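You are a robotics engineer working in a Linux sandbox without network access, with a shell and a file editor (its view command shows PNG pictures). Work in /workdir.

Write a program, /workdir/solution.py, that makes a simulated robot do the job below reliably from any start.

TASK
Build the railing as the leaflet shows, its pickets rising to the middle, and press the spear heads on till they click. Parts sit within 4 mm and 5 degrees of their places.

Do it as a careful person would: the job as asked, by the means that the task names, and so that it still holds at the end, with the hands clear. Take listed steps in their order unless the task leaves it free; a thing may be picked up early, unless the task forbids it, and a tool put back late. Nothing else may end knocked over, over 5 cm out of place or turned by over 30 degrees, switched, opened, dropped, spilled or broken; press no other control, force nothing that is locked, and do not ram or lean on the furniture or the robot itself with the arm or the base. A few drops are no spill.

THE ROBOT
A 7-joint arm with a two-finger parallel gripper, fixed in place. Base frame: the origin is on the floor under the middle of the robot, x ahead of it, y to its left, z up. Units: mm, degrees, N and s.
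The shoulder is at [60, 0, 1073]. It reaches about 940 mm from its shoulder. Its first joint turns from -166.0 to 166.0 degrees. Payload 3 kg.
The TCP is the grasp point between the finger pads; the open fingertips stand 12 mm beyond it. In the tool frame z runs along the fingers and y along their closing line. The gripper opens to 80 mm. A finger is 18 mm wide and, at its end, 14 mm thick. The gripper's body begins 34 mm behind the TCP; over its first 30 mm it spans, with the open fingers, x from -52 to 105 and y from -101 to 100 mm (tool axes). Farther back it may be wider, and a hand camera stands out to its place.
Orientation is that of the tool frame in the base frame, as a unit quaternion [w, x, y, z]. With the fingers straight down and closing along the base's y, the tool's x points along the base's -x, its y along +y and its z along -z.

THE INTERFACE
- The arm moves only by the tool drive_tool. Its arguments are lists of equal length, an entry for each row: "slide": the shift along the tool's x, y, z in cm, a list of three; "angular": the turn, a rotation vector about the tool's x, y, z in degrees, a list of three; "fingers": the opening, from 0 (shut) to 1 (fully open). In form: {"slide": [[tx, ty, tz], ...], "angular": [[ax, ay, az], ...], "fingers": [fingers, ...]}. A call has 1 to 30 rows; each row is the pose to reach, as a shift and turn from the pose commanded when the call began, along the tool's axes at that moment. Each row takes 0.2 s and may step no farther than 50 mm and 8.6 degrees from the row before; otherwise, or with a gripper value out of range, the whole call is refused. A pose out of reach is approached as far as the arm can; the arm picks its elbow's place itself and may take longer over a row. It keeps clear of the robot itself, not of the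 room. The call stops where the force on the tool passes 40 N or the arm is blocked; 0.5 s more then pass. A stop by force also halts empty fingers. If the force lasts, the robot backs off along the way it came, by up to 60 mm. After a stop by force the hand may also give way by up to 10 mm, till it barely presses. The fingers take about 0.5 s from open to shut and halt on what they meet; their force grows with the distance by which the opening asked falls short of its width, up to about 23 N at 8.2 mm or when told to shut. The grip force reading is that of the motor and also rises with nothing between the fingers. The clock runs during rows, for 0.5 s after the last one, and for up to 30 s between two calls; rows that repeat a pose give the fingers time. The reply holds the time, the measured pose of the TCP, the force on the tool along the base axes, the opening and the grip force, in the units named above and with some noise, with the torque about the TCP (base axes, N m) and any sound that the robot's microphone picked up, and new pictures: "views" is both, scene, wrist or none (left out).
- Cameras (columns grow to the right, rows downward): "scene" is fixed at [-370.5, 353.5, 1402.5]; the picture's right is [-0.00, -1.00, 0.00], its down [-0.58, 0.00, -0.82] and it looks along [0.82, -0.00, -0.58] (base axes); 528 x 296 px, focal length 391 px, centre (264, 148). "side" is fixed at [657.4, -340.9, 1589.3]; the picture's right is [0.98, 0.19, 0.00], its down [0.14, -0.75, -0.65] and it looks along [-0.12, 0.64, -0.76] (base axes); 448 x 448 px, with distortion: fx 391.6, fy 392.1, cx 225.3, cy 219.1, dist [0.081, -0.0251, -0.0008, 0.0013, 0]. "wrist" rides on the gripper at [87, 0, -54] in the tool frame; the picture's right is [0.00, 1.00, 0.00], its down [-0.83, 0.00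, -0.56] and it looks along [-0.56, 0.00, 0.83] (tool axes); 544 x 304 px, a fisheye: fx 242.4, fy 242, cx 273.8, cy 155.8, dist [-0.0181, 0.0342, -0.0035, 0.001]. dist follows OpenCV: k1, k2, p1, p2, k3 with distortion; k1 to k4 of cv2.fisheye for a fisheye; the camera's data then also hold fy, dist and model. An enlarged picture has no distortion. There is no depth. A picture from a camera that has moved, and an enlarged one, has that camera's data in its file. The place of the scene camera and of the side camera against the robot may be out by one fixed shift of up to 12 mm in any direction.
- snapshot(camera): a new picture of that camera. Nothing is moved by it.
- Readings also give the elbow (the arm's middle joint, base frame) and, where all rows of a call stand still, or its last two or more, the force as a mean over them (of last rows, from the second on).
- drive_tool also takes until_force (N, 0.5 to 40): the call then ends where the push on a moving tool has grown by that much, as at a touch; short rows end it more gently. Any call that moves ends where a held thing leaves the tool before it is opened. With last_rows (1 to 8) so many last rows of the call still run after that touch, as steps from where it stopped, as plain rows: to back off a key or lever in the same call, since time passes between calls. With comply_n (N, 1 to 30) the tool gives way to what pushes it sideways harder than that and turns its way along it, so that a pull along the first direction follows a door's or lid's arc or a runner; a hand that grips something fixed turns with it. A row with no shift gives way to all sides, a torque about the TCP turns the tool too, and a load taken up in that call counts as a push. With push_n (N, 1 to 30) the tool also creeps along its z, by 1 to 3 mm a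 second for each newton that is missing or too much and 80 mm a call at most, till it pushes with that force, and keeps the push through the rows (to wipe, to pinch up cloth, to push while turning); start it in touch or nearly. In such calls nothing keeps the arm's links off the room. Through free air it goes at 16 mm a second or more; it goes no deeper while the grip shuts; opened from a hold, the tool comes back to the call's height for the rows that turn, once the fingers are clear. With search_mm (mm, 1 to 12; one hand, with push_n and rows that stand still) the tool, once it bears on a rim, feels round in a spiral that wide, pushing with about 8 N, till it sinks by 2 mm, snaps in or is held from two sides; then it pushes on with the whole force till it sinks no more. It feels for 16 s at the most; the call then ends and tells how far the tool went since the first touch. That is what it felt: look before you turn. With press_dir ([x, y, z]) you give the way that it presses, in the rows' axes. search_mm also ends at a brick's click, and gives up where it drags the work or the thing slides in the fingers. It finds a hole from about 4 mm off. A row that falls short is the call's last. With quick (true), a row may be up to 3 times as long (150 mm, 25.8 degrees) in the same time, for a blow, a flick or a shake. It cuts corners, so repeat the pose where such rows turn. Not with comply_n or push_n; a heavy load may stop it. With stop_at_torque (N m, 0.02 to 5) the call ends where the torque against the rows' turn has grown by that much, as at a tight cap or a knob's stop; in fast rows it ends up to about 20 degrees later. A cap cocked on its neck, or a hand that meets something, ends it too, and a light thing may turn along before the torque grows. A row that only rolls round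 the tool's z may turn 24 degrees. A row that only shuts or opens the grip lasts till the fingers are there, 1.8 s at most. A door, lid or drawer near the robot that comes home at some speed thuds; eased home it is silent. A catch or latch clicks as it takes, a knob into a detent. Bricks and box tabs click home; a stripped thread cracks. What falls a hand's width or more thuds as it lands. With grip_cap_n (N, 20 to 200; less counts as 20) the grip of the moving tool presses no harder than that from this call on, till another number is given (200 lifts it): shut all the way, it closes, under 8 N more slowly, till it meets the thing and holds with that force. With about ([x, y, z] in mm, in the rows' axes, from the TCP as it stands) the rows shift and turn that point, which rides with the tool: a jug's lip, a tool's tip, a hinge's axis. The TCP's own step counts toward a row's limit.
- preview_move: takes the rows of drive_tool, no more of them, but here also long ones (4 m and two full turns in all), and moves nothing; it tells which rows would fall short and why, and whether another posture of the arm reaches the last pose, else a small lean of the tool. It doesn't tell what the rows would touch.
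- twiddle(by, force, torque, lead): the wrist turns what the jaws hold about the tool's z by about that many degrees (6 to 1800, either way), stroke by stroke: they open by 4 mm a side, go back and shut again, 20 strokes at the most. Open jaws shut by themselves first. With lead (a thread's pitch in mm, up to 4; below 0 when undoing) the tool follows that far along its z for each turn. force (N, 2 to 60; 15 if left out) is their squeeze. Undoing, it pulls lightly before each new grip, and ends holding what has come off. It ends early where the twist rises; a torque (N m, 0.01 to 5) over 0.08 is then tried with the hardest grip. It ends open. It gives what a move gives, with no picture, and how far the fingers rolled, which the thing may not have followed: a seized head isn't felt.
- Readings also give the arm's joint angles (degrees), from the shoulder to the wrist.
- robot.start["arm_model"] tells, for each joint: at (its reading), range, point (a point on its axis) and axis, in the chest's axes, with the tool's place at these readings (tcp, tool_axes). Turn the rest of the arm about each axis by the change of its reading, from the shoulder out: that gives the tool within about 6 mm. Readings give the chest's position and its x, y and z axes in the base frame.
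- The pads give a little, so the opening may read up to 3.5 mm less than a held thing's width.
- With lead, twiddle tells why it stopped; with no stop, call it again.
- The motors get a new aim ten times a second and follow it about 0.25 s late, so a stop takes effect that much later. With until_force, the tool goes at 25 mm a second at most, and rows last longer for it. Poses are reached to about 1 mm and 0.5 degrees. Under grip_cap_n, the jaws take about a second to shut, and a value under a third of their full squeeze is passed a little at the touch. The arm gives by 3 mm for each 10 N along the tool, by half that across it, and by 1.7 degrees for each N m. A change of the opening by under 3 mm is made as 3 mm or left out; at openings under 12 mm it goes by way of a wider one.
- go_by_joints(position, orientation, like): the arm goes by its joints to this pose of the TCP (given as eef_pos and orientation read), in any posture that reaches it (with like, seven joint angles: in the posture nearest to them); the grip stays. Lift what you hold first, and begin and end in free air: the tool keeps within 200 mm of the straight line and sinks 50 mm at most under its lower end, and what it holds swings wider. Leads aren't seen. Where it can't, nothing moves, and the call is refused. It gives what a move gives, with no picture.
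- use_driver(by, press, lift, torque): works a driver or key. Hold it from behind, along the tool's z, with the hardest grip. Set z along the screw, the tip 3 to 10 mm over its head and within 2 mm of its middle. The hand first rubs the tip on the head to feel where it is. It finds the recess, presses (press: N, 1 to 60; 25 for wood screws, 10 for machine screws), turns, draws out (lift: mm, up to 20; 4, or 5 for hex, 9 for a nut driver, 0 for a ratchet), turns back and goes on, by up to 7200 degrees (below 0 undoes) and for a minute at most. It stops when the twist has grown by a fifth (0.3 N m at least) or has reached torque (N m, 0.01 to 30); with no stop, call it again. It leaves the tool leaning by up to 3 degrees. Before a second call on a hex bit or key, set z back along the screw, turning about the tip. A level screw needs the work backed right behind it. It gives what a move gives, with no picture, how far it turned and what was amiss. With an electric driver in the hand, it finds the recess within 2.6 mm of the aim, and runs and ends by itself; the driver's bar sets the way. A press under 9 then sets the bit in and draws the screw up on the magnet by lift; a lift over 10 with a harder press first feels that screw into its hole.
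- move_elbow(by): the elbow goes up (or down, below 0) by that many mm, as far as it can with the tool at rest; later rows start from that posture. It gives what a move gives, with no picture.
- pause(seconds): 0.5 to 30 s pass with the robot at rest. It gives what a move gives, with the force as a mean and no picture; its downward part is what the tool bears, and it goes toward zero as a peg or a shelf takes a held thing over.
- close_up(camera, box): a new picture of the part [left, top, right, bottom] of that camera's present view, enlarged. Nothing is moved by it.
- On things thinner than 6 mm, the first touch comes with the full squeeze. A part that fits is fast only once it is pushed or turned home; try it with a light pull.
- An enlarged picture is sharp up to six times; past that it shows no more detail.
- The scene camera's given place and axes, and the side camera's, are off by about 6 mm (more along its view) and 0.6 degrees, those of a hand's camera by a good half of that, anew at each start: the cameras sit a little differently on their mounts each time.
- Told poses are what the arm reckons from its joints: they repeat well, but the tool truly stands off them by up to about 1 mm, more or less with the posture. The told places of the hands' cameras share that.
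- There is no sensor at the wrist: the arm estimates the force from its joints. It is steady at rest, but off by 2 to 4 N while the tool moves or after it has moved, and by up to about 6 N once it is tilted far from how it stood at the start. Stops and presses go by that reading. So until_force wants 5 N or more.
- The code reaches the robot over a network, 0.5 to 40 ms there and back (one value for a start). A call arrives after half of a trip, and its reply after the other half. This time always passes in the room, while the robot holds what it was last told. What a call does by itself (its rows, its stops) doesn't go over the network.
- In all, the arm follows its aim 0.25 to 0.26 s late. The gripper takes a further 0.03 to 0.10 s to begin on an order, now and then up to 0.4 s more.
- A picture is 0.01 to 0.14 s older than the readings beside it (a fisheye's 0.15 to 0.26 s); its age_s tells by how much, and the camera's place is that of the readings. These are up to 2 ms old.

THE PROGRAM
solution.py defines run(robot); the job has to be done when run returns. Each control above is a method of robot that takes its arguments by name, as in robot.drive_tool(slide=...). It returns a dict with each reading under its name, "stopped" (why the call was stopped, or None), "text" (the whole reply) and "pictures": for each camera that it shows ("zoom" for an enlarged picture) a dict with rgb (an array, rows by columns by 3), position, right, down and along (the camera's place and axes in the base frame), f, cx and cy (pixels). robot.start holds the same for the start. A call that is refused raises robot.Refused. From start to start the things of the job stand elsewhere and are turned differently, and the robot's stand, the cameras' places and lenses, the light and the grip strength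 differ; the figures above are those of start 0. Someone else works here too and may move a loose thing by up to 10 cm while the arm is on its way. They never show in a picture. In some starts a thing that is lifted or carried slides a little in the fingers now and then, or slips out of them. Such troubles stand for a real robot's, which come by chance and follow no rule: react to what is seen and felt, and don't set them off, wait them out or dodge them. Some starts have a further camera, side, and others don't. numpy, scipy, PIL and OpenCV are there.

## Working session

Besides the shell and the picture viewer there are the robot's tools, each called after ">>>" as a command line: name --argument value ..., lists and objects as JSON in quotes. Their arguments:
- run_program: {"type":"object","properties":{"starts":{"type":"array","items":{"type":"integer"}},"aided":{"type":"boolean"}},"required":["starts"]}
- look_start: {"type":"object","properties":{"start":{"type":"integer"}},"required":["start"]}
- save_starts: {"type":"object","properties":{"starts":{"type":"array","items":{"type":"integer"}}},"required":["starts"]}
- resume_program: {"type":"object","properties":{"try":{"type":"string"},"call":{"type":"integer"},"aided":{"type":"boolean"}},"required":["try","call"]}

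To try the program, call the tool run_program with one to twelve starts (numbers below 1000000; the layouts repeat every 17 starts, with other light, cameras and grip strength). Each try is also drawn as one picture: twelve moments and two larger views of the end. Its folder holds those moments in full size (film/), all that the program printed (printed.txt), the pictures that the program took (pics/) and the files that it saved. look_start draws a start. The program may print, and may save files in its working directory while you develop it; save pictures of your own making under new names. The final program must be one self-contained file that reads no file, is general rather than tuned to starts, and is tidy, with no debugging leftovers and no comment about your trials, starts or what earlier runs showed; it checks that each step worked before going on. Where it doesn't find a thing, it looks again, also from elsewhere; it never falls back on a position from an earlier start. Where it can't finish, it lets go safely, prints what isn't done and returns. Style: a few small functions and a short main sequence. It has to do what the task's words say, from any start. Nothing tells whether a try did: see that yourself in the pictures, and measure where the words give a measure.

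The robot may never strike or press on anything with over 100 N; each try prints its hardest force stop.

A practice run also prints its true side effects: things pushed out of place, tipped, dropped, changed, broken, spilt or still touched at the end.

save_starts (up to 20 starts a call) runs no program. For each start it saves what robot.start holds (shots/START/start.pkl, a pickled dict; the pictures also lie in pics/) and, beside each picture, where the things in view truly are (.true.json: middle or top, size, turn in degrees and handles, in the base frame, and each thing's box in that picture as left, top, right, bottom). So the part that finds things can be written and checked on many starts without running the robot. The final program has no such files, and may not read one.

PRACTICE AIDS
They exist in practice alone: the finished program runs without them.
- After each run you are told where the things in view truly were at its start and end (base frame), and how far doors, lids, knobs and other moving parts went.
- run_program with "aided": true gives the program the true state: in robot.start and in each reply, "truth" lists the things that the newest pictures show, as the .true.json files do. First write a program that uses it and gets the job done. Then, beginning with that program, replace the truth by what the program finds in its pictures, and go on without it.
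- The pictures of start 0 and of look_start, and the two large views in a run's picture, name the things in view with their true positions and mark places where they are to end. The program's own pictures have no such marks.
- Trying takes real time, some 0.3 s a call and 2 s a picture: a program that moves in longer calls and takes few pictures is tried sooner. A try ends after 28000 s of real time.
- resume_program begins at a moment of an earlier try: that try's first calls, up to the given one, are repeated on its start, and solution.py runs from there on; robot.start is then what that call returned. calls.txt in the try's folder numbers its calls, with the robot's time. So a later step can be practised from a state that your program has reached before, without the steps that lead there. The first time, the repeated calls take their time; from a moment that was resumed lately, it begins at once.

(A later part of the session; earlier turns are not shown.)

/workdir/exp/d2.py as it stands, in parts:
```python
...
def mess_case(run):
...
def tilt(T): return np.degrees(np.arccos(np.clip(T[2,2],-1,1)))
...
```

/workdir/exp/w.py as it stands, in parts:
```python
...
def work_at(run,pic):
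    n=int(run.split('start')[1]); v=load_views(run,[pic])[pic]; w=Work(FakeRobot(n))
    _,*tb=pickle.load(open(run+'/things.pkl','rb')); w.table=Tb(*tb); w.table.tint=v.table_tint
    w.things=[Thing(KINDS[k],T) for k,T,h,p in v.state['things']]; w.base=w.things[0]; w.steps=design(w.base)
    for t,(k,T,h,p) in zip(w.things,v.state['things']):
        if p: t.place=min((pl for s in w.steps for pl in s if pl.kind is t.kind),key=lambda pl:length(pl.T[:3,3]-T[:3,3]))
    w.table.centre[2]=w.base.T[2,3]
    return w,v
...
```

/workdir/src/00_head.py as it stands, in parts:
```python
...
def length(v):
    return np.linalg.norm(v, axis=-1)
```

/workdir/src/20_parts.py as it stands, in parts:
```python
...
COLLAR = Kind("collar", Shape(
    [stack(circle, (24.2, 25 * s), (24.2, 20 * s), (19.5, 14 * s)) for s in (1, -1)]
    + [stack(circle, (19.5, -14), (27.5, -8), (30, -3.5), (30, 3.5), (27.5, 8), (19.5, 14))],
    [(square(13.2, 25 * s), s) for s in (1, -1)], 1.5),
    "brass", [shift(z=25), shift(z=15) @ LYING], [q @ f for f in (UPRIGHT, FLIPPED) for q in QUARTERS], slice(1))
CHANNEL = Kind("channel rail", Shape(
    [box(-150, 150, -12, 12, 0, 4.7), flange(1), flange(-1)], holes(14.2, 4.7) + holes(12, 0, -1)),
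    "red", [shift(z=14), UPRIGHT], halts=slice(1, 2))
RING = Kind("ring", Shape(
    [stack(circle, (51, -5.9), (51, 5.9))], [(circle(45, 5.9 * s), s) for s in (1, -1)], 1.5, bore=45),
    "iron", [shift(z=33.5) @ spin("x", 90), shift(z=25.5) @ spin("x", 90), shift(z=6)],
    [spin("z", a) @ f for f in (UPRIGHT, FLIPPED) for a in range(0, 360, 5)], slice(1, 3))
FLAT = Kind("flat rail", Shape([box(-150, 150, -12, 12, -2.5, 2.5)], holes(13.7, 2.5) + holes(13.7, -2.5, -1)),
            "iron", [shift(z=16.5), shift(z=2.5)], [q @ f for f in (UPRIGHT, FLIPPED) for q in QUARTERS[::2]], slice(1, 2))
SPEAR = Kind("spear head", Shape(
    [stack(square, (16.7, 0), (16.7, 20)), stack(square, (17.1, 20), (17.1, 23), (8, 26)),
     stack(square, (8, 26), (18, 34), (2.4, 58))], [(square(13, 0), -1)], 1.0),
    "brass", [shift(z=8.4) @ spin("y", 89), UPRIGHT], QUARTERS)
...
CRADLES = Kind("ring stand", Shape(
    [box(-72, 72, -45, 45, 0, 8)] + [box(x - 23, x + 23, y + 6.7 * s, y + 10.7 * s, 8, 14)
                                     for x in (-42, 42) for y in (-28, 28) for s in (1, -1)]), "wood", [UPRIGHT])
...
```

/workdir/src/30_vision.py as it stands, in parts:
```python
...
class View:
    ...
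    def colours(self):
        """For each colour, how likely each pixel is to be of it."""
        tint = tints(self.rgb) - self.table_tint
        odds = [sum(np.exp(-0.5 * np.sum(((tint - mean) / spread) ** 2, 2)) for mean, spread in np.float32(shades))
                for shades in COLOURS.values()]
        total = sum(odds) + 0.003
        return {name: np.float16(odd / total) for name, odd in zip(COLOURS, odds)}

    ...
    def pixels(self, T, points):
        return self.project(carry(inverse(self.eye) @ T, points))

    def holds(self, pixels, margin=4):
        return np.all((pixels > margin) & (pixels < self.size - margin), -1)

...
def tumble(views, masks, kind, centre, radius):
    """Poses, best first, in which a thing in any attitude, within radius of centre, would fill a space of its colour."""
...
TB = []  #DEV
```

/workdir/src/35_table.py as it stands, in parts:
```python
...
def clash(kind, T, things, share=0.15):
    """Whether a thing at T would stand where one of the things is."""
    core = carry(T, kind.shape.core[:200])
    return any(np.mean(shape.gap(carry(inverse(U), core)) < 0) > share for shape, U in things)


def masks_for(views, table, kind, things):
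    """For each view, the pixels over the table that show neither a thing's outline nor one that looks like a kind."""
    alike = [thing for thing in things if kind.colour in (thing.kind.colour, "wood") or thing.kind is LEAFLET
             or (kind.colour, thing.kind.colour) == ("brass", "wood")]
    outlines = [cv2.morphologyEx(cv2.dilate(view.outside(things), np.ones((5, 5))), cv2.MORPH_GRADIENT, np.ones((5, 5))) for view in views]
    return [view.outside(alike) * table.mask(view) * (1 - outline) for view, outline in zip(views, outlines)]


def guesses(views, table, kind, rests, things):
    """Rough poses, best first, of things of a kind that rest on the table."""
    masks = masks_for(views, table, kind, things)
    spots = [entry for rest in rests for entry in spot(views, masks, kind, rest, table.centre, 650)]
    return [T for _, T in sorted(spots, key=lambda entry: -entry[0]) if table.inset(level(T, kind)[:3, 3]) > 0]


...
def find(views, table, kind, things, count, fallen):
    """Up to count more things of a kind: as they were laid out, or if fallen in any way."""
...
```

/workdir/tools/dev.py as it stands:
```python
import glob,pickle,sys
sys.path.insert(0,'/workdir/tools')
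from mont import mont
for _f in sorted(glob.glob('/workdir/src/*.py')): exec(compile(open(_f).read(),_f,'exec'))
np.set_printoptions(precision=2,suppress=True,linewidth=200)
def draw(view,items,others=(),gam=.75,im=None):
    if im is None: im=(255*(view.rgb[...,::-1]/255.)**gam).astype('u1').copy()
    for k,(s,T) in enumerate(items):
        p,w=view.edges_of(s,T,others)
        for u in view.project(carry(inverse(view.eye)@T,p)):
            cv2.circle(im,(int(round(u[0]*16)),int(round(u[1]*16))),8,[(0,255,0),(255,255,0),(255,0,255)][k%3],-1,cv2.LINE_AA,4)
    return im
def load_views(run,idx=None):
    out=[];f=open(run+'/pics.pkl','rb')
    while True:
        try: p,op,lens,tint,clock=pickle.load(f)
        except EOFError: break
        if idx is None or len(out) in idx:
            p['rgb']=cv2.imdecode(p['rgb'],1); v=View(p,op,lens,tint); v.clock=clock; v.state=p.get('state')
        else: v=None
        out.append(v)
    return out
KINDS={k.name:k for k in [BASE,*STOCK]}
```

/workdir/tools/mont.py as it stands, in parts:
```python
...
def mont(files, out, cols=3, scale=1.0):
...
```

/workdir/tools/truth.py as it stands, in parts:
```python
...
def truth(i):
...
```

View /workdir/tmp/a.png

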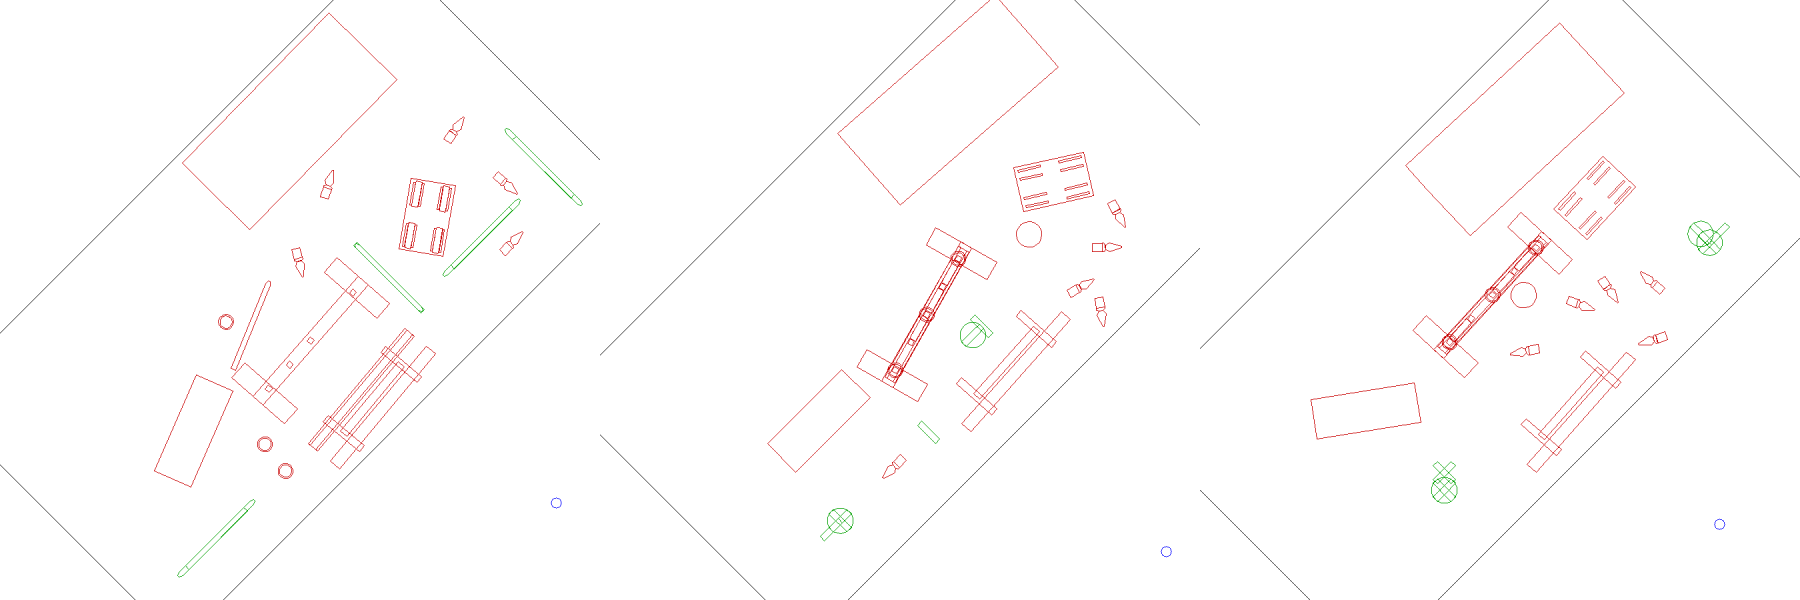

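```bash
cd /workdir && for f in runs/01[4-79]_*/log.txt; do if grep -q "slipped" $f; then echo "== $f"; grep -B5 "slipped" $f | cut -c1-200; fi; done; echo; grep -n "tips" -A32 runs/019_start75/log.txt | grep -v " pic " | cut -c1-200
```

```text
== runs/017_start65/log.txt
   mv 534 1309.8 [354.5 144.7 756. ] err [-0.37 -0.19  0.05  0.09 -0.22  0.07] F [-0.7, 0.7, -0.3] gap 28.3 0.0 q [  16   21   -1  150 -124    3  -42] 
   mv 535 1311.9 [354.4 144.8 756. ] err [-0.47 -0.29  0.03  0.09 -0.22  0.07] F [-0.7, 0.8, -0.4] gap 16.6 34.2 q [  16   21   -1  150 -124    3  -42]  mean force: [-0.68, 0.75, -0.39]
   mv 536 1313.9 [354.8 144.7 776.6] err [ 0.04 -0.19 -0.48  0.09 -0.09  0.07] F [-0.7, 0.9, -2.5] gap 16.6 34.1 q [  22   17   -8  153 -114    0  -52] 
   mv 537 1316.2 [354.1 144.6 821.1] err [-0.7  -0.09 -0.34 -0.12  0.13 -0.18] F [0.3, 2.0, -1.1] gap 16.6 33.7 q [ 31   3 -18 166 -74   2 -94] 
   mv 538 1320.4 [397.1 184.8 808.8] err [-0.03  0.27 -0.3   0.23 -0.02  0.13] F [0.5, -0.8, -1.2] gap 0.0 24.2 q [ 32  16  -5 141   9  49 -29] the held thing left the tool; the commanded pose is now 
TROUBLE a spear head slipped out of the fingers
== runs/017_start70/log.txt
   mv 82 135.8 [ 230.6  750.3 1015.5] err [-0.63 -0.22 -0.    0.06 -0.15 -0.21] F [-0.4, 0.3, 3.0] gap 20.9 0.1 q [  75   48    5   55   -4   77 -139]  mean force: [-0.4, 0.28, 2.97]
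   mv 83 139.3 [231.1 750.6 941. ] err [-0.05 -0.15 -0.15  0.06 -0.15 -0.21] F [-0.1, 1.5, 2.1] gap 20.9 0.1 q [  76   50    2   62   -2   68 -140] 
   mv 84 140.6 [231.1 750.6 940.7] err [-0.05 -0.15  0.15  0.06 -0.15 -0.21] F [-0.2, 1.4, 1.8] gap 10.1 29.9 q [  76   50    2   62   -2   68 -140]  mean force: [-0.13, 1.43, 1.82]
   mv 85 142.3 [230.6 750.3 981. ] err [-0.63 -0.22 -0.16  0.06 -0.15 -0.21] F [-1.2, -1.4, -2.7] gap 10.1 30.1 q [  75   48    3   59   -2   73 -140] 
   mv 86 143.4 [ 230.8  750.7 1015. ] err [-0.23 -0.41  0.5   0.03 -0.04 -0.21] F [-1.4, 0.7, -0.7] gap 0.0 22.6 q [  75   48    4   55   -3   77 -140] stopped in row 3: the held thing left the tool; 
TROUBLE a long picket slipped out of the fingers
--
   mv 546 1326.1 [533.3 171.2 819.6] err [ 0.14  0.07 -0.1  -0.32  0.16  0.26] F [-1.3, 1.1, 1.6] gap 28.4 0.0 q [ 19  19   1 137   1  23 -40]  mean force: [-1.26, 1.12, 1.64]
   mv 547 1330.0 [533.1 171.  754.4] err [ 0.42  0.14  0.1  -0.32  0.16  0.26] F [-3.3, -0.2, 1.1] gap 28.4 0.0 q [ 19  30   1 134   1  16 -40] 
   mv 548 1332.2 [533.1 170.9 754.6] err [ 0.5   0.09 -0.11 -0.32  0.16  0.26] F [-3.4, -0.3, 1.1] gap 16.6 29.7 q [ 19  30   1 134   1  16 -40]  mean force: [-3.35, -0.19, 1.21]
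   mv 549 1334.3 [533.2 171.3 774.7] err [ 0.1   0.21 -0.2  -0.32  0.16  0.26] F [-2.7, -0.7, -1.3] gap 0.0 20.8 q [ 18  26   1 135   1  18 -40] stopped in row 3: the held thing left the tool; the com
   mv 550 1336.3 [533.2 171.3 819.8] err [ 0.1   0.21 -0.3   0.11 -0.13 -0.15] F [-1.3, 0.3, 2.0] gap 0.0 20.4 q [ 18  19   2 137   0  23 -40] 
TROUBLE a spear head slipped out of the fingers
== runs/017_start71/log.txt
   mv 805 1928.3 [603.9 456.6 820.4] err [ 0.66  0.04 -0.09  0.06  0.08 -0.01] F [-0.8, 0.9, 0.3] gap 27.8 0.0 q [36 54  1 72 16 66 46]  mean force: [-0.78, 0.81, 0.35]
   mv 806 1932.3 [604.2 456.3 756.2] err [ 0.37 -0.16 -0.41  0.06  0.08 -0.01] F [-0.5, 1.4, 0.1] gap 27.8 0.1 q [36 61  2 69 16 62 45] 
   mv 807 1934.3 [604.2 456.2 756.3] err [ 0.37 -0.25 -0.51  0.06  0.08 -0.01] F [-0.7, 1.4, 0.1] gap 17.0 39.0 q [36 61  2 69 16 62 45]  mean force: [-0.65, 1.3, -0.06]
   mv 808 1936.2 [603.9 456.3 775.5] err [ 0.41 -0.25  0.34  0.06  0.08 -0.01] F [-0.5, 1.1, 0.3] gap 17.0 38.8 q [36 58  2 70 16 64 45] 
   mv 809 1938.3 [604.  456.7 820.7] err [ 0.69  0.16 -0.4   0.04 -0.03 -0.01] F [-0.4, 1.1, 0.4] gap 0.0 30.5 q [35 54  1 72 16 66 46] stopped in row 3: the held thing left the tool; the commanded po
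TROUBLE a spear head slipped out of the fingers
== runs/019_start75/log.txt
   mv 39 72.2 [292.3 665.4 975.5] err [ 0.67  0.44 -0.1  -0.36  0.09  0.21] F [-1.8, -0.7, 1.0] gap 21.4 0.1 q [ 69  33   2  86  -1  62 -28]  mean force: [-1.9, -0.55, 0.59]
   mv 40 75.7 [292.5 666.3 900.1] err [-0.18  0.09 -0.19 -0.36  0.09  0.21] F [-1.6, -0.4, 0.6] gap 21.4 0.1 q [ 69  38   2  88  -1  54 -28] 
   mv 41 77.1 [292.3 665.5 899.9] err [ 0.57  0.42  0.01 -0.27  0.02  0.21] F [-1.6, -0.7, 0.8] gap 9.8 28.2 q [ 69  38   2  88  -2  54 -28]  mean force: [-1.5, -0.59, 0.62]
   mv 42 78.6 [292.  666.  937.9] err [ 0.03  0.63  2.01 -0.26 -0.14  0.21] F [-1.3, -0.3, 0.9] gap 0.0 19.9 q [ 68  35   3  87  -2  57 -28] stopped in row 6: the held thing left the tool; the command
   mv 43 79.8 [292.9 666.  975.3] err [ 0.18 -0.25  0.1  -0.36  0.09  0.21] F [-2.2, -0.9, -0.6] gap 0.0 19.9 q [ 68  33   3  86  -2  62 -28] 
TROUBLE a short picket slipped out of the fingers
--
   mv 78 151.3 [293.4 665.6 975.1] err [ 0.01 -0.56  0.4   0.06  0.04  0.21] F [-1.4, -1.4, 0.6] gap 21.4 0.1 q [ 70  33   0  86   0  61 -28]  mean force: [-1.71, -1.44, 0.65]
   mv 79 154.9 [293.2 665.7 900.1] err [-0.12 -0.38  0.01  0.06  0.04  0.21] F [-1.5, -1.6, -0.3] gap 21.4 0.0 q [ 70  38   1  89  -1  53 -28] 
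   mv 80 156.2 [293.2 665.8 900. ] err [-0.22 -0.39  0.11  0.06  0.04  0.21] F [-1.6, -1.4, -0.3] gap 9.8 28.4 q [ 70  38   1  89  -1  53 -28]  mean force: [-1.56, -1.43, -0.35]
   mv 81 157.8 [292.7 665.4 939.2] err [ 0.1   0.17  0.91  0.07 -0.12  0.21] F [-1.3, 0.3, 1.0] gap 0.0 20.5 q [ 70  35   1  88  -1  57 -28] stopped in row 6: the held thing left the tool; the command
   mv 82 158.9 [292.8 665.1 975.3] err [0.41 0.12 0.2  0.06 0.04 0.21] F [-0.7, -2.0, 1.1] gap 0.0 20.1 q [ 69  33   2  86  -1  61 -28] 
TROUBLE a short picket slipped out of the fingers
== runs/019_start76/log.txt
   mv 632 1159.4 [561.7 176.9 753.1] err [-0.29  0.13  0.36 -0.06 -0.02 -0.07] F [1.5, -0.2, 1.6] gap 28.1 0.0 q [  18   32    2  129   -5   18 -122] 
   mv 633 1160.8 [561.7 176.9 753.2] err [-0.28  0.13  0.26 -0.06 -0.02 -0.07] F [1.6, -0.2, 1.7] gap 16.4 38.1 q [  18   32    2  129   -5   18 -122]  mean force: [1.48, -0.13, 1.64]
   mv 634 1161.9 [562.2 176.7 772.9] err [ 0.24  0.01  0.56 -0.06 -0.02  0.04] F [2.3, 0.2, -1.1] gap 16.4 38.2 q [  17   30    2  130   -5   21 -122] 
   mv 635 1163.0 [561.7 176.9 818.3] err [-0.28  0.13 -0.1   0.02 -0.16 -0.07] F [0.4, 0.1, -0.1] gap 16.4 37.8 q [  16   23    3  131   -4   26 -122] 
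   mv 636 1165.2 [540.6 278.5 900.7] err [-308.23  325.28  -18.54  -48.56  -64.18   33.87] F [-0.6, 3.7, 3.0] gap 0.0 28.4 q [  35   13   -5  134  -35   23 -104] the held thing left the tool; the comm
TROUBLE a spear head slipped out of the fingers

212:  tips [np.float64(0.5675622940063476), np.float64(0.5889785766601563)]
213-transfer short picket grip 14 2.35 2.76 tops 164.7 71 goal [128.   0.  12.]
214-   mv 187 391.6 [ 375.   668.  1067.7] err [ 0.31 -0.12  0.51  0.02  0.12  0.14] F [-1.0, -0.6, 0.0] gap 80.0 0.0 q [  56   52   12   39    4   98 -117] 
215-   mv 188 392.6 [386.3 691.6 939.7] err [-0.08 -0.16 -1.46  0.03  0.12  0.25] F [-0.8, -0.5, -0.1] gap 80.0 0.0 q [  57   62   12   39    3   88 -119] 
217-  locate short picket 0.96 [-0.35  0.22 -0.91 -0.    0.02  0.01] TRUE [-2.7 -0.7  0.8] tilt 106
218-   mv 191 395.4 [385.3 691.5 938.4] err [-0.69  0.2   0.1   0.07 -0.32 -0.36] F [-1.5, -0.5, 0.4] gap 20.7 0.0 q [  57   63   12   39    3   88 -120]  mean force: [-1.33, -0.36, 0.26]
219-   mv 192 402.5 [385.2 691.5 774. ] err [-0.78  0.19  0.16  0.07 -0.21 -0.36] F [-0.8, 0.3, -0.5] gap 20.7 0.1 q [  59   76    8   38    6   76 -123] 
220-   mv 193 403.9 [385.2 691.5 773.9] err [-0.75  0.19  0.26  0.07 -0.21 -0.36] F [-0.6, 0.5, -0.6] gap 9.8 28.2 q [  59   76    8   38    6   76 -123]  mean force: [-0.7, 0.4, -0.52]
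221-   mv 194 405.4 [385.5 691.8 813.2] err [-0.26 -0.12  0.84 -0.04 -0.21 -0.34] F [-1.5, 0.4, -2.3] gap 9.8 27.7 q [  58   71    8   42    6   77 -122] 
222-   mv 195 407.9 [386.2 691.5 938.7] err [ 0.09  0.24 -0.44  0.07 -0.21 -0.36] F [-1.8, 1.2, -1.7] gap 9.8 27.9 q [  58   63    9   38    5   88 -120] 
223-   mv 196 410.1 [ 464.2  636.  1044.9] err [-0.03  0.24  0.24 -0.05  0.05  0.06] F [0.0, -3.4, 0.4] gap 9.8 28.1 q [ 69  42  -4  65 -37  78 -97] 
224-   mv 197 411.8 [ 497.5  579.7 1200.1] err [ 0.3   0.44 -0.28  0.   -0.2  -0.04] F [0.9, -7.0, 1.9] gap 9.8 27.9 q [ 79  21 -16  92 -79  68 -74] 
225-   mv 198 414.6 [ 370.8  464.8 1128.2] err [-0.14 -0.02 -0.64 -0.17 -0.06  0.05] F [-0.4, -2.8, -2.3] gap 9.8 27.9 q [ 100  -19  -42  145 -162   45  -25] 
226-   mv 199 416.7 [417.9 535.  918.2] err [-0.14 -0.1  -0.1  -0.17  0.24 -0.08] F [0.1, -4.3, -1.2] gap 9.8 27.7 q [ 100   33  -39  130 -160   62   11] 
228-  held short picket 0.87 [-2.36  0.03  0.07  0.01 -0.02 -0.06] TRUE [ 0.8 -0.2 -0.5] tilt 0
229-  base 0.0 [-0.  0.  0. -0. -0. -0.]
230-   mv 202 419.4 [417.5 533.9 882.2] err [-0.27  0.73 -0.35 -0.07 -0.21 -0.08] F [-0.5, -3.3, -1.2] gap 9.8 27.7 q [  98   38  -36  129 -159   64   13] 
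232-  held short picket 0.88 [-0.51  0.02 -0.   -0.    0.36  0.  ] TRUE [ 0.1 -0.   0.1] tilt 0
233-  base 0.96 [ 0.02 -0.06  0.01  0.    0.    0.01]
234-  lower short picket low 0.0 rise 26
235-   mv 205 422.0 [417.4 535.1 876.4] err [ 0.32 -0.41  0.42 -0.18 -0.25  0.04] F [-0.4, -3.0, -1.5] gap 9.8 27.6 q [  98   39  -36  128 -158   65   13] 
236-   mv 206 424.1 [416.8 534.6 867.8] err [ 5.72 -0.51 -0.32  0.   -0.32  0.08] F [-0.2, -2.7, -1.7] gap 9.8 28.0 q [  97   40  -35  128 -158   66   14] stopped in row 8: the force on the tool chang
237-   mv 207 424.9 [417.9 534.6 882.2] err [ 0.12  0.3   0.39 -0.03 -0.03  0.13] F [-1.0, -3.0, -0.7] gap 9.8 28.0 q [  98   38  -36  128 -159   65   13] 
239-  held short picket 0.86 [-0.07  0.    0.04 -0.    0.36  0.05] TRUE [0.6 0.1 0.8] tilt 0
240-  base 0.93 [-0.29 -0.23  0.02  0.    0.    0.03]
241-  lower short picket low 0.0 rise 26
242-   mv 210 427.4 [417.5 533.9 876. ] err [ 0.11  0.1  -0.23 -0.08 -0.29  0.12] F [-0.7, -3.4, -1.4] gap 9.8 27.7 q [  97   39  -35  128 -158   66   13] 
243-   mv 211 429.4 [417.7 533.7 862.5] err [ 0.61  0.38 -0.24 -0.04 -0.18  0.16] F [0.6, -3.3, -1.7] gap 9.8 28.2 q [  96   41  -34  128 -158   67   14] 
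244-   mv 212 430.6 [417.  534.4 844.5] err [ 0.61 -0.6  -0.2  -0.04 -0.18  0.16] F [-0.2, -3.6, -0.1] gap 9.8 28.2 q [  96   44  -33  126 -157   68   14] 
```

```bash
cd /workdir && export OMP_NUM_THREADS=1 OPENBLAS_NUM_THREADS=1 && grep -n "^find\|^askew" runs/019_start62/log.txt | tail -12; cat > exp/w3.py <<'E'
exec(open('/workdir/exp/w.py').read())
run='/workdir/runs/019_start62'; w,v=work_at(run,121); V=load_views(run,range(113,122))[113:122]
print([t for t in v.state['truth'] if 'ring' in t['name']], [t.middle for t in w.things if t.kind in (CRADLES,RING)])
c=np.array([737,290,755.]); ims=[]
for u in V:
    p=u.pixels(np.eye(4),c[None])[0]
    if u.holds(p,10):
        im=draw(u,[tuple(t) for t in w.things if t.kind in (CRADLES,SPEAR)][:0]); m=masks_for([u],w.table,RING,w.things)[0]
        col=cv2.cvtColor(np.uint8(255*u.colours['iron']*(0.3+.7*m)),cv2.COLOR_GRAY2BGR)
        ims.append(np.vstack([cv2.resize(cv2.getRectSubPix(i,(120,120),tuple(map(float,p))),(300,300)) for i in (im,col)]))
cv2.imwrite('/workdir/tmp/a.png',np.hstack(ims))
E
python exp/w3.py
```

```text
415:askew channel rail [0.34 0.35 0.38 0.39 0.49 0.47 0.49 0.49]
424:find channel rail 1 [0.3  0.31 0.3  0.31]
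425:askew channel rail [0.3  0.31 0.3  0.31 0.55 0.32 0.38 0.25]
629:find ring 1 [0.36 0.38 0.36 0.46]
630:askew ring [0.36 0.38 0.36 0.46 0.22 0.26 0.45 0.25]
644:find ring 1 [0.26 0.21 0.16 0.2 ]
645:askew ring [0.26 0.21 0.16 0.2  0.47 0.46 0.22 0.33]
700:find ring 1 [0.41 0.36 0.35 0.34]
701:askew ring [0.41 0.36 0.35 0.34 0.32 0.23 0.19 0.31]
714:find ring 1 [0.11 0.14]
715:askew ring [0.11 0.14 0.32 0.29 0.18 0.25]
831:find spear head 1 [0.77 0.77]
[{'name': 'iron ring', 'centre': [737.0, 290.0, 755.0], 'size': [51.0, 51.0, 12.0], 'yaw': -42.0, 'tilt': 159, 'foot_top_z': [740.0, 770.0]}, {'name': 'iron ring', 'centre': [583.0, 604.0, 859.0], 'size': [51.0, 51.0, 12.0], 'yaw': -137.0, 'tilt': 90, 'foot_top_z': [823.0, 895.0]}, {'name': 'iron ring', 'centre': [627.0, 646.0, 859.0], 'size': [51.0, 51.0, 12.0], 'yaw': 43.0, 'tilt': 90, 'foot_top_z': [832.0, 885.0]}, {'name': 'iron ring', 'centre': [487.0, 516.0, 859.0], 'size': [51.0, 51.0, 12.0], 'yaw': -137.0, 'tilt': 90, 'foot_top_z': [825.0, 893.0]}] [array([488.34, 517.6 , 857.92]), array([581.65, 605.22, 857.96]), array([628.31, 649.03, 857.99]), array([809.71, 301.59, 747.4 ])]
```

View /workdir/tmp/a.png

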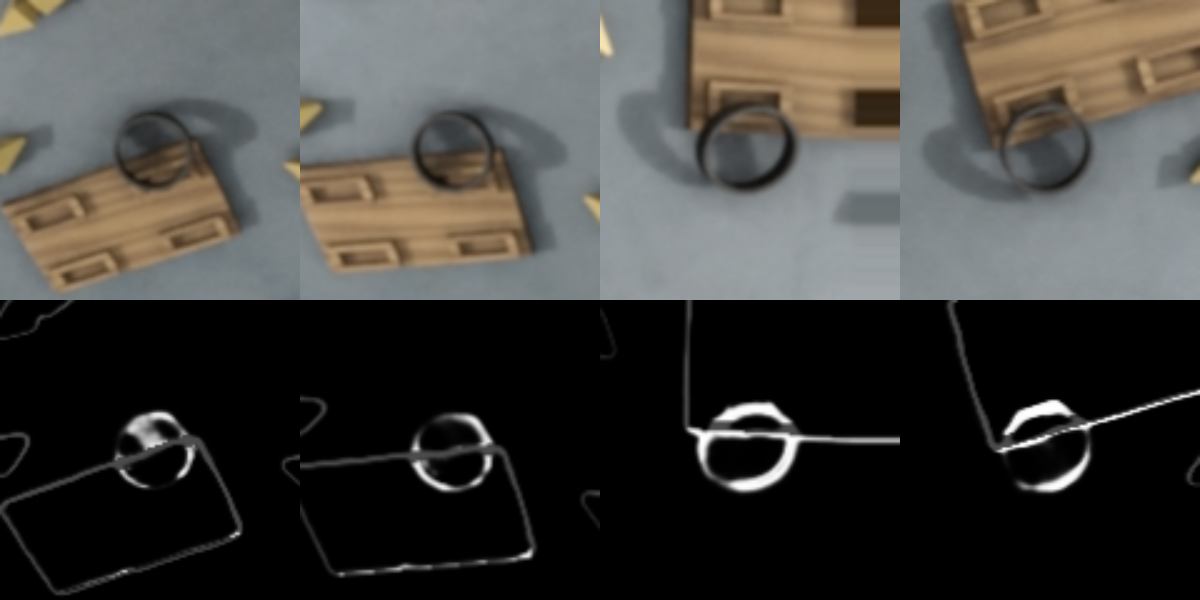

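```bash
cd /workdir && export OMP_NUM_THREADS=1 OPENBLAS_NUM_THREADS=1 && cat > exp/w3.py <<'E'
exec(open('/workdir/exp/w.py').read())
run='/workdir/runs/019_start62'; w,v=work_at(run,121); V=load_views(run,range(113,122))[113:122]
c=np.array([737,290,755.])
masks=masks_for(V,w.table,RING,w.things)
L=tumble(V,masks,RING,w.table.centre,650); seen=[]
for T,s in zip(L,TB):
    if all(length(T[:3,3]-p)>15 for p in seen): seen.append(T[:3,3]); print(T[:3,3],round(s,2),T[2,2].round(2),clash(RING,T,w.things,.3))
for T in guesses(V,w.table,RING,RING.rests,w.things)[:12]: print('guess',T[:3,3],T[2,2].round(1))
ims=[]
for u,m in zip(V,masks):
    im=draw(u,[]); im[...,2]=np.maximum(im[...,2],255*u.colours['iron']*m); im[m==0]//=2; ims.append(im)
mont(ims,'/workdir/tmp/a.png',3,.8)
E
rm tmp/a.png; python exp/w3.py
```

```text
[487.09 554.32 769.39] 0.49 0.01 False
[496.21 562.43 797.73] 0.46 0.03 False
[510.42 578.04 783.72] 0.45 0.1 False
[500.79 567.31 766.4 ] 0.44 0.06 False
[487.18 553.81 786.62] 0.43 0.03 False
[534.74 596.8  765.4 ] 0.42 -0.08 False
[471.42 541.38 792.17] 0.42 -0.13 False
[559.34 620.59 768.31] 0.41 -0.02 False
[475.97 543.13 767.18] 0.41 -0.17 False
[501.56 564.76 813.07] 0.4 -0.17 False
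[516.06 582.21 769.  ] 0.4 -0.06 False
guess [551.76 615.64 773.25] 0.0
guess [495.76 559.64 765.25] 0.0
guess [491.76 559.64 773.25] 0.0
guess [515.76 579.64 773.25] 0.0
guess [555.76 615.64 765.25] 0.0
guess [527.76 591.64 765.25] 0.0
guess [739.76 291.64 745.75] 1.0
guess [567.76 559.64 773.25] 0.0
guess [575.76 571.64 765.25] 0.0
guess [527.76 811.64 773.25] 0.0
guess [547.76 543.64 765.25] 0.0
guess [559.76 587.64 745.75] 1.0
```

View /workdir/tmp/a.png

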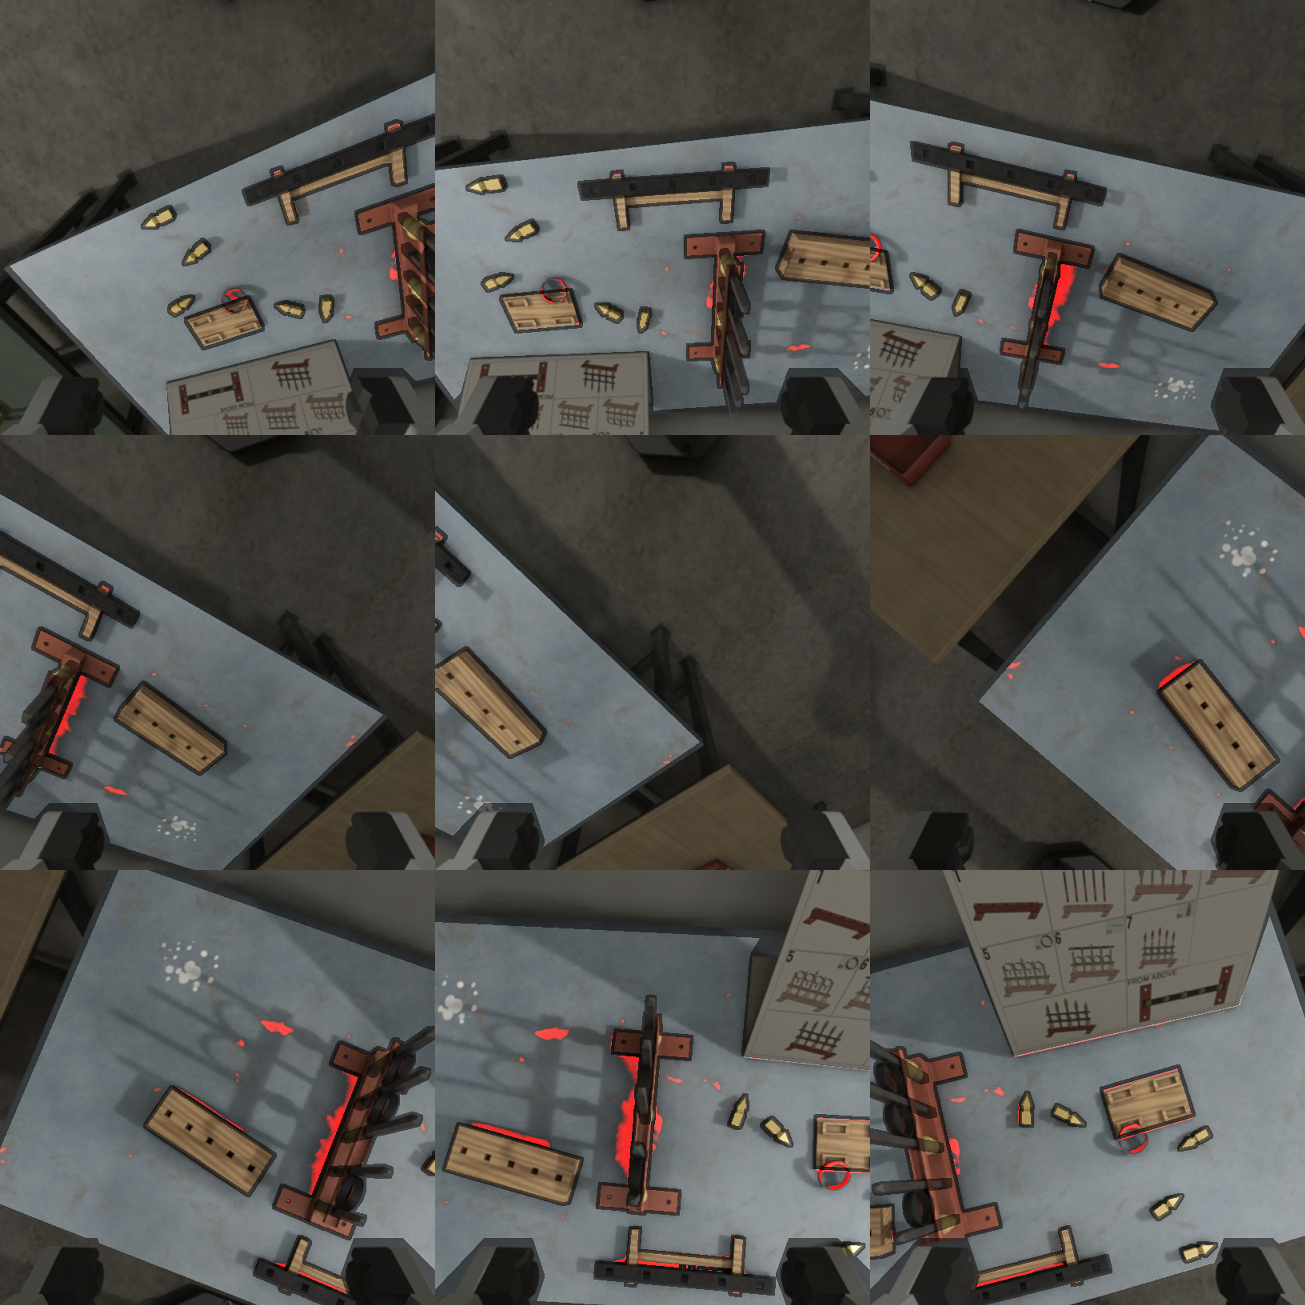

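```bash
cd /workdir && cat exp/d2.py exp/d6.py; ls runs | grep 018; grep -c . runs/018_*/log.txt
```

```text
exec(open('/workdir/exp/p1.py').read().split("def scene")[0])
def mess_case(run):
    vs=load_views(run); V=vs[-9:]; st=V[-1].state
    th,TT,half,centre=pickle.load(open(run+'/things.pkl','rb')); tb=Tb(TT,half,centre)
    things=[Thing(KINDS[n],T) for n,T,h,p in st['things']]
    truth={}
    for v in V:
        for t in v.state['truth']:
            if not any(u['name']==t['name'] and length(np.subtract(u['centre'],t['centre']))<4 for u in truth.values()): truth[len(truth)]=t
    truth=list(truth.values())
    name=lambda t:[k for k in KINDS.values() if t['name'].endswith(k.name)][0]
    for t in truth: t['kind']=name(t)
    for n,T in th:
        x=Thing(KINDS[n],T)
        if not any(y.kind is x.kind and length(y.middle-x.middle)<6 for y in things) and x.kind is not SPEAR: things.append(x)
    # drop the things that are not truly there
    things=[x for x in things if x.kind.colour in('wood','paper') or x.kind is SPEAR or any(t['kind'] is x.kind and length(x.middle-t['centre'])<6 for t in truth)]
    lost=[t for t in truth if not any(x.kind is t['kind'] and length(x.middle-t['centre'])<6 for x in things)]
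    return V,tb,things,lost,truth
def tilt(T): return np.degrees(np.arccos(np.clip(T[2,2],-1,1)))
if __name__=='__main__':
  for run in sorted(glob.glob('/workdir/runs/018_start'+sys.argv[1])):
    V,tb,things,lost,truth=mess_case(run)
    for kind in {t['kind'] for t in lost}:
        t0=time.time(); P=tumble(V,masks_for(V,tb,kind,things),kind,tb.centre,650); D=[];S=[]
        for T,s in zip(P,TB):
            if not clash(kind,T,[(kind.shape,U) for U in D]): D.append(T); S.append(s)
        for t in lost:
            if t['kind'] is kind:
                d=[length(carry(T,kind.shape.middle)-t['centre']) for T in D]; i=int(np.argmin(d))
                print(run[-2:],kind.name,'tilt',t['tilt'],'rank',i,'of',len(D),'err',(carry(D[i],kind.shape.middle)-t['centre']).round(0),round(tilt(D[i])),np.array(S[:5]),round(time.time()-t0),flush=True)
exec(open('/workdir/exp/d2.py').read().split("if __name__")[0])
L=[]
def log(*a): L.append(a)
def tilt2(kind,t): return min(t,180-t) if kind in (RING,FLAT,COLLAR) else t
for r in eval(sys.argv[1]):
    run=f'/workdir/runs/018_start{r}'; V,tb,things,lost,truth=mess_case(run); new=[]
    for kind in (FLAT,CHANNEL,LONG,MEDIUM,SHORT,RING,COLLAR,SPEAR):
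        want=[t for t in lost if t['kind'] is kind]; n=len(want) if kind is not SPEAR else 5-sum(x.kind is SPEAR for x in things)
        if not n: continue
        t0=time.time(); L.clear(); F=find(V,tb,kind,things,n,True); things+=F; new+=F; line=f'{r} {kind.name} {n}:{len(F)}'
        for t in want:
            if F: x=min(F,key=lambda x:length(x.middle-t['centre'])); line+=f" | tilt {tilt2(kind,t['tilt'])}/{tilt2(kind,tilt(x.T)):.0f} {(x.middle-t['centre']).round(0)} s{x.support:.2f}"
            else: line+=f" | tilt {t['tilt']} MISSED"
        print(line,'rest',np.sort(L[0][3])[::-1][:n+1],'odd',L[1][2],round(time.time()-t0),flush=True)
    pickle.dump([(x.kind.name,x.T) for x in things],open(f'/workdir/tmp/mess{r}.pkl','wb'))
018_start17
018_start18
018_start19
018_start21
018_start22
018_start23
018_start25
018_start26
018_start28
018_start30
018_start31
018_start33
runs/018_start17/log.txt:152
runs/018_start18/log.txt:147
runs/018_start19/log.txt:152
runs/018_start21/log.txt:153
runs/018_start22/log.txt:146
runs/018_start23/log.txt:149
runs/018_start25/log.txt:166
runs/018_start26/log.txt:148
runs/018_start28/log.txt:162
runs/018_start30/log.txt:150
runs/018_start31/log.txt:157
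runs/018_start33/log.txt:155
```

```bash
cd /workdir && export OMP_NUM_THREADS=1 OPENBLAS_NUM_THREADS=1 && cat > exp/f1.py <<'E'
exec(open('/workdir/exp/w.py').read())
exec(open('/workdir/exp/d2.py').read().split("if __name__")[0].split('\n',1)[1])
L=[]
def log(*a): L.append(a)
def tilt2(kind,t): return min(t,180-t) if kind in (RING,FLAT,COLLAR) else t
def case(run,pic):
    w,v=work_at(run,pic); V=load_views(run,range(pic-8,pic+1))[pic-8:pic+1]; truth=[]
    for u in V:
        for t in u.state['truth']:
            if not any(x['name']==t['name'] and length(np.subtract(x['centre'],t['centre']))<4 for x in truth): truth.append(t)
    for t in truth: t['kind']=[k for k in KINDS.values() if t['name'].endswith(k.name)][0]
    things=[x for x in w.things if x.kind.colour in('wood','paper') or x.kind is SPEAR or any(t['kind'] is x.kind and length(x.middle-t['centre'])<8 for t in truth)]
    lost=[t for t in truth if t['kind'] is not SPEAR and not any(x.kind is t['kind'] and length(x.middle-t['centre'])<8 for x in things)]
    return V,w.table,things,lost
CASES=[('019_start55',27),('019_start56',42),('019_start56',96),('019_start57',36),('019_start57',79),('019_start62',76),('019_start62',94),('019_start62',121),('019_start62',139),('019_start73',86),('019_start75',44),('019_start75',109),('019_start76',78),('019_start76',106)]+[(f'018_start{n}',None) for n in (17,18,19,21,22,23,25,26,28,30,31,33)]
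if __name__=='__main__':
 for i in eval(sys.argv[1]):
    r,pic=CASES[i]; run='/workdir/runs/'+r
    try: V,tb,things,lost=case(run,pic) if pic else mess_case(run)[:4]
    except Exception as e: print(i,r,'skip',repr(e)[:60]); continue
    for kind in (LONG,MEDIUM,SHORT,CHANNEL,FLAT,RING,COLLAR):
        want=[t for t in lost if t['kind'] is kind]; n=len(want)
        if not n: continue
        t0=time.time(); L.clear(); F=find(V,tb,kind,things,n,True); things+=F; line=f'{i} {r[-2:]} {kind.name} {n}:{len(F)}'
        for t in want:
            if F: x=min(F,key=lambda x:length(x.middle-t['centre'])); e=length(x.middle-t['centre']); line+=f" | tilt {tilt2(kind,t['tilt'])}/{tilt2(kind,tilt(x.T)):.0f} e{e:.0f}{'!!!' if e>6 else ''}"
            else: line+=f" | tilt {t['tilt']} MISSED!!!"
        print(line,*[np.sort(l[-1])[::-1][:n+2] for l in L if l[0] in('find','askew')],round(time.time()-t0),flush=True)
E
(timeout 570 python exp/f1.py "range(0,26,2)" > tmp/o1.txt &  timeout 570 python exp/f1.py "range(1,26,2)" > tmp/o2.txt; wait; cat tmp/o1.txt tmp/o2.txt | sort -n -s -k1,1 | tee tmp/f1_old.txt)
```

```text
0 55 medium picket 1:1 | tilt 90/90 e3 [0.94 0.9 ] [0.94 0.92 0.9 ] 27
1 56 long picket 1:1 | tilt 0/0 e1 [0.53 0.53 0.46] [0.8  0.56 0.54] 27
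2 56 channel rail 1:1 | tilt 176/8 e2 [0.43 0.42 0.42] [0.45 0.43 0.42] 39
3 57 short picket 1:1 | tilt 0/0 e1 [0.44 0.43 0.41] [0.87 0.85 0.56] 26
4 57 channel rail 1:0 | tilt 90 MISSED!!! [0.33 0.32 0.32] [0.34 0.33 0.33] 39
5 62 channel rail 1:1 | tilt 9/16 e2 [0.39 0.38 0.35] [0.49 0.49 0.49] 40
6 62 ring 1:1 | tilt 21/34 e3 [0.31 0.3  0.27] [0.57 0.35 0.34] 22
7 62 ring 1:1 | tilt 21/90 e359!!! [0.46 0.38 0.36] [0.46 0.45 0.38] 21
8 62 ring 1:1 | tilt 21/90 e358!!! [0.41 0.36 0.35] [0.41 0.36 0.35] 19
9 73 ring 1:1 | tilt 0/0 e2 [0.64] [0.64 0.56 0.48] 17
10 75 short picket 1:1 | tilt 106/106 e1 [0.57 0.54 0.54] [0.86 0.85 0.85] 25
11 75 ring 1:1 | tilt 0/0 e1 [0.6  0.47 0.43] [0.6  0.58 0.57] 20
12 76 channel rail 1:1 | tilt 6/6 e2 [0.43 0.39 0.39] [0.58 0.54 0.51] 29
13 76 ring 1:1 | tilt 20/33 e5 [0.51 0.48 0.36] [0.65 0.51 0.48] 19
14 17 long picket 1:1 | tilt 90/90 e1 [0.77 0.74] [0.86 0.86 0.83] 19
14 17 medium picket 1:1 | tilt 90/90 e1 [0.9  0.84] [0.9  0.84 0.84] 18
14 17 ring 1:1 | tilt 0/1 e2 [0.51 0.34 0.27] [0.57 0.56 0.56] 14
14 17 collar 1:1 | tilt 90/90 e1 [0.73] 4
15 18 ring 1:1 | tilt 9/7 e3 [0.52 0.46 0.42] [0.55 0.52 0.46] 15
16 19 ring 2:2 | tilt 90/90 e2 | tilt 0/0 e2 [0.75 0.51 0.19 0.13] [0.75 0.68 0.51 0.5 ] 20
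17 21 ring 1:1 | tilt 21/21 e2 [0.44 0.34 0.33] [0.56 0.55 0.44] 16
17 21 collar 1:1 | tilt 0/0 e2 [0.81 0.25] 6
18 22 long picket 1:1 | tilt 95/100 e61!!! [0.4  0.37 0.36] [0.46 0.44 0.42] 31
18 22 flat rail 1:1 | tilt 11/0 e10!!! [0.5  0.48 0.46] [0.87 0.87 0.67] 26
18 22 ring 1:1 | tilt 0/0 e2 [0.62] [0.62 0.6  0.46] 12
19 23 medium picket 1:1 | tilt 71/71 e0 [0.45 0.44 0.43] [0.77 0.67 0.45] 30
19 23 flat rail 1:1 | tilt 0/0 e1 [0.77] 6
19 23 ring 1:1 | tilt 0/0 e1 [0.61] [0.61 0.57 0.29] 14
19 23 collar 1:1 | tilt 90/90 e1 [0.75] 4
20 25 short picket 1:1 | tilt 90/90 e2 [0.65 0.59] [0.85 0.84 0.84] 21
20 25 channel rail 1:1 | tilt 0/4 e1 [0.46 0.44 0.42] [0.49 0.46 0.46] 36
20 25 ring 2:2 | tilt 67/67 e1 | tilt 18/17 e1 [0.53 0.39 0.38 0.35] [0.65 0.63 0.53 0.42] 18
20 25 collar 1:1 | tilt 90/90 e1 [0.71] 5
21 26 long picket 1:1 | tilt 0/0 e1 [0.67 0.54 0.54] [0.8  0.79 0.67] 26
21 26 ring 2:2 | tilt 0/0 e2 | tilt 12/13 e1 [0.56 0.51 0.51 0.47] [0.56 0.52 0.52 0.51] 18
22 28 short picket 2:2 | tilt 107/107 e1 | tilt 109/107 e132!!! [0.54 0.54 0.51 0.51] [0.79 0.79 0.79 0.74] 34
22 28 channel rail 1:1 | tilt 10/15 e1 [0.36 0.34 0.34] [0.47 0.46 0.46] 40
22 28 ring 2:2 | tilt 0/0 e2 | tilt 0/5 e2 [0.57 0.42 0.39 0.33] [0.57 0.53 0.51 0.51] 23
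22 28 collar 1:1 | tilt 90/90 e1 [0.66] [0.66 0.62] 13
23 30 short picket 1:1 | tilt 90/90 e1 [0.92 0.87] [0.92 0.88 0.87] 21
23 30 flat rail 1:1 | tilt 9/11 e1 [0.55 0.55 0.5 ] [0.73 0.72 0.72] 28
23 30 ring 2:2 | tilt 20/29 e2 | tilt 90/90 e1 [0.82 0.42 0.35 0.33] [0.82 0.77 0.56 0.42] 17
23 30 collar 1:1 | tilt 0/0 e1 [0.27 0.23] [0.77 0.3  0.27] 21
24 31 short picket 1:1 | tilt 90/90 e2 [0.89 0.88] [0.89 0.88 0.52] 23
25 33 long picket 1:1 | tilt 14/166 e3 [0.57 0.54 0.53] [0.74 0.73 0.6 ] 24
25 33 ring 2:2 | tilt 90/90 e1 | tilt 22/0 e10!!! [0.79 0.5  0.29 0.24] [0.79 0.74 0.5  0.41] 19
25 33 collar 1:1 | tilt 90/89 e2 [0.34 0.27] [0.65 0.34 0.27] 15
```

```bash
cd /workdir && wc -l src/*.py | tail -1 && grep -c '!!!' tmp/f1_old.txt && cp -r src tmp/src_019 && grep -n "def raised" -A10 src/45_plan.py && grep -n "def resting" -A48 src/35_table.py | head -70
```

```text
 1679 total
7
47:    def raised(self, q):
48-        """Postures that hold the tool higher and higher, drawn in where it would be out of reach."""
49-        tool = self.chain.tools(q[None])[0]
50-        inward = (self.chain.shoulder - tool[:3, 3])[:2]
51-        goals = np.array([shift(*inward / length(inward) * pull * up, up) @ tool
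52-                          for up in (60, 130, 210, 300, 400) for pull in (0, 0.2, 0.4, 0.7)])
53-        postures, reached = self.chain.solve(goals, [q] * 20, rounds=20, ease=0)
54-        return [q] + [row[works.argmax()] for row, works in zip(postures.reshape(5, 4, 7), reached.reshape(5, 4)) if works.any()]
55-
56-    def route(self, start, end, opening, held):
57-        """The postures of the lowest free way from start to end, or None."""
121:def resting(views, table, kind, rests, things, count):
122-    """Fits (pose, support) of things of a kind that rest on the table, till count of them are sure."""
123-    fits, tried, solid = [], 0, [thing for thing in things if thing.kind.colour != "wood"]
124-    for T in guesses(views, table, kind, rests, things):
125-        sure = [(kind.shape, U) for U, support in fits if support > SURE]
126-        if tried < 2 * count + 2 and len(sure) < count and not clash(kind, T, solid + sure):
127-            tried += 1
128-            for U in both_ways(kind, T):
129-                if kind is not LEAFLET or U[:2, 1] @ (U - views[0].eye)[:2, 3] > 0:        # the leaflet faces the robot
130-                    fits.append(measure(views, kind, U, things, max(6.0, 4 * kind.shape.step), sliding=True))
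131-    return fits
132-
133-
134-def askew(views, table, kind, things):
135-    """Fits (pose, support) of things of a kind in any attitude, as after a fall."""
136-    shape, rough, fits = kind.shape, [], []
137-    for T in tumble(views, masks_for(views, table, kind, things), kind, table.centre, 650):
138-        if len(rough) < 4 and not clash(kind, T, [*things, *[(shape, U) for U in rough]], 0.3):
139-            rough.append(T)
140-    long = (shape.high - shape.low == max(shape.high - shape.low)) & (kind is not RING)
141-    span = np.r_[np.where(long, min(24, shape.radius / 3), 4), np.where(long, 45, 0)]
142-    for T in rough:
143-        seeing = [view for view in views if view.holds(view.pixels(T, shape.middle), -50)]
144-        frames = [T @ shift(*shape.middle) @ spin("x", angle) for angle in range(0, 360, 15)]
145-        frames = [max(frames, key=lambda frame: frame[2, 2])] if long[0] else frames[::12][:1 + (kind in POINTED)]
146-        for frame in frames:
147-            T = fit(seeing, kind, frame @ shift(*-shape.middle), frame, (5, 5, 5, 10, 10, 10), things, 5)[0]
148-            fits.append(search(seeing, kind, T, T @ shift(*shape.middle), span, things, least=3, trust=0))
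149-    return fits
150-
151-
152-def find(views, table, kind, things, count, fallen):
153-    """Up to count more things of a kind: as they were laid out, or if fallen in any way."""
154-    rests = kind.rests[kind in PICKETS:None if fallen else 1]
155-    fits = resting(views, table, kind, rests, things, count) if rests else []
156-    log('find', kind.name, count, np.array([support for _, support in fits]))  #DEV
157-    fits = [(T, support, support > SURE and kind not in PICKETS) for T, support in fits]
158-    if fallen and kind in GRIPS and sum(support > SURE + 0.1 and sure for _, support, sure in fits) < count:
159-        fits += [(T, support - 0.04, False) for T, support in askew(views, table, kind, things)]
160-        log('askew', kind.name, np.array([support for _, support, _ in fits]))  #DEV
161-    found, solid = [], [thing for thing in things if thing.kind.colour != "wood"]
162-    for T, support, sure in sorted(fits, key=lambda entry: -entry[1]):
163-        if support > least_support(kind) and len(found) < count and not clash(kind, T, solid + found):
164-            found.append(Thing(kind, T, doubtful=fallen and kind in GRIPS and not sure))
165-            log('  found', kind.name, support, sure, carry(T, kind.shape.middle), np.degrees(np.arccos(T[2, 2] * .99999)), truly(kind, T))  #DEV
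166-    return found
167-
168-
169-def pickets_in(stand, views, things):
```

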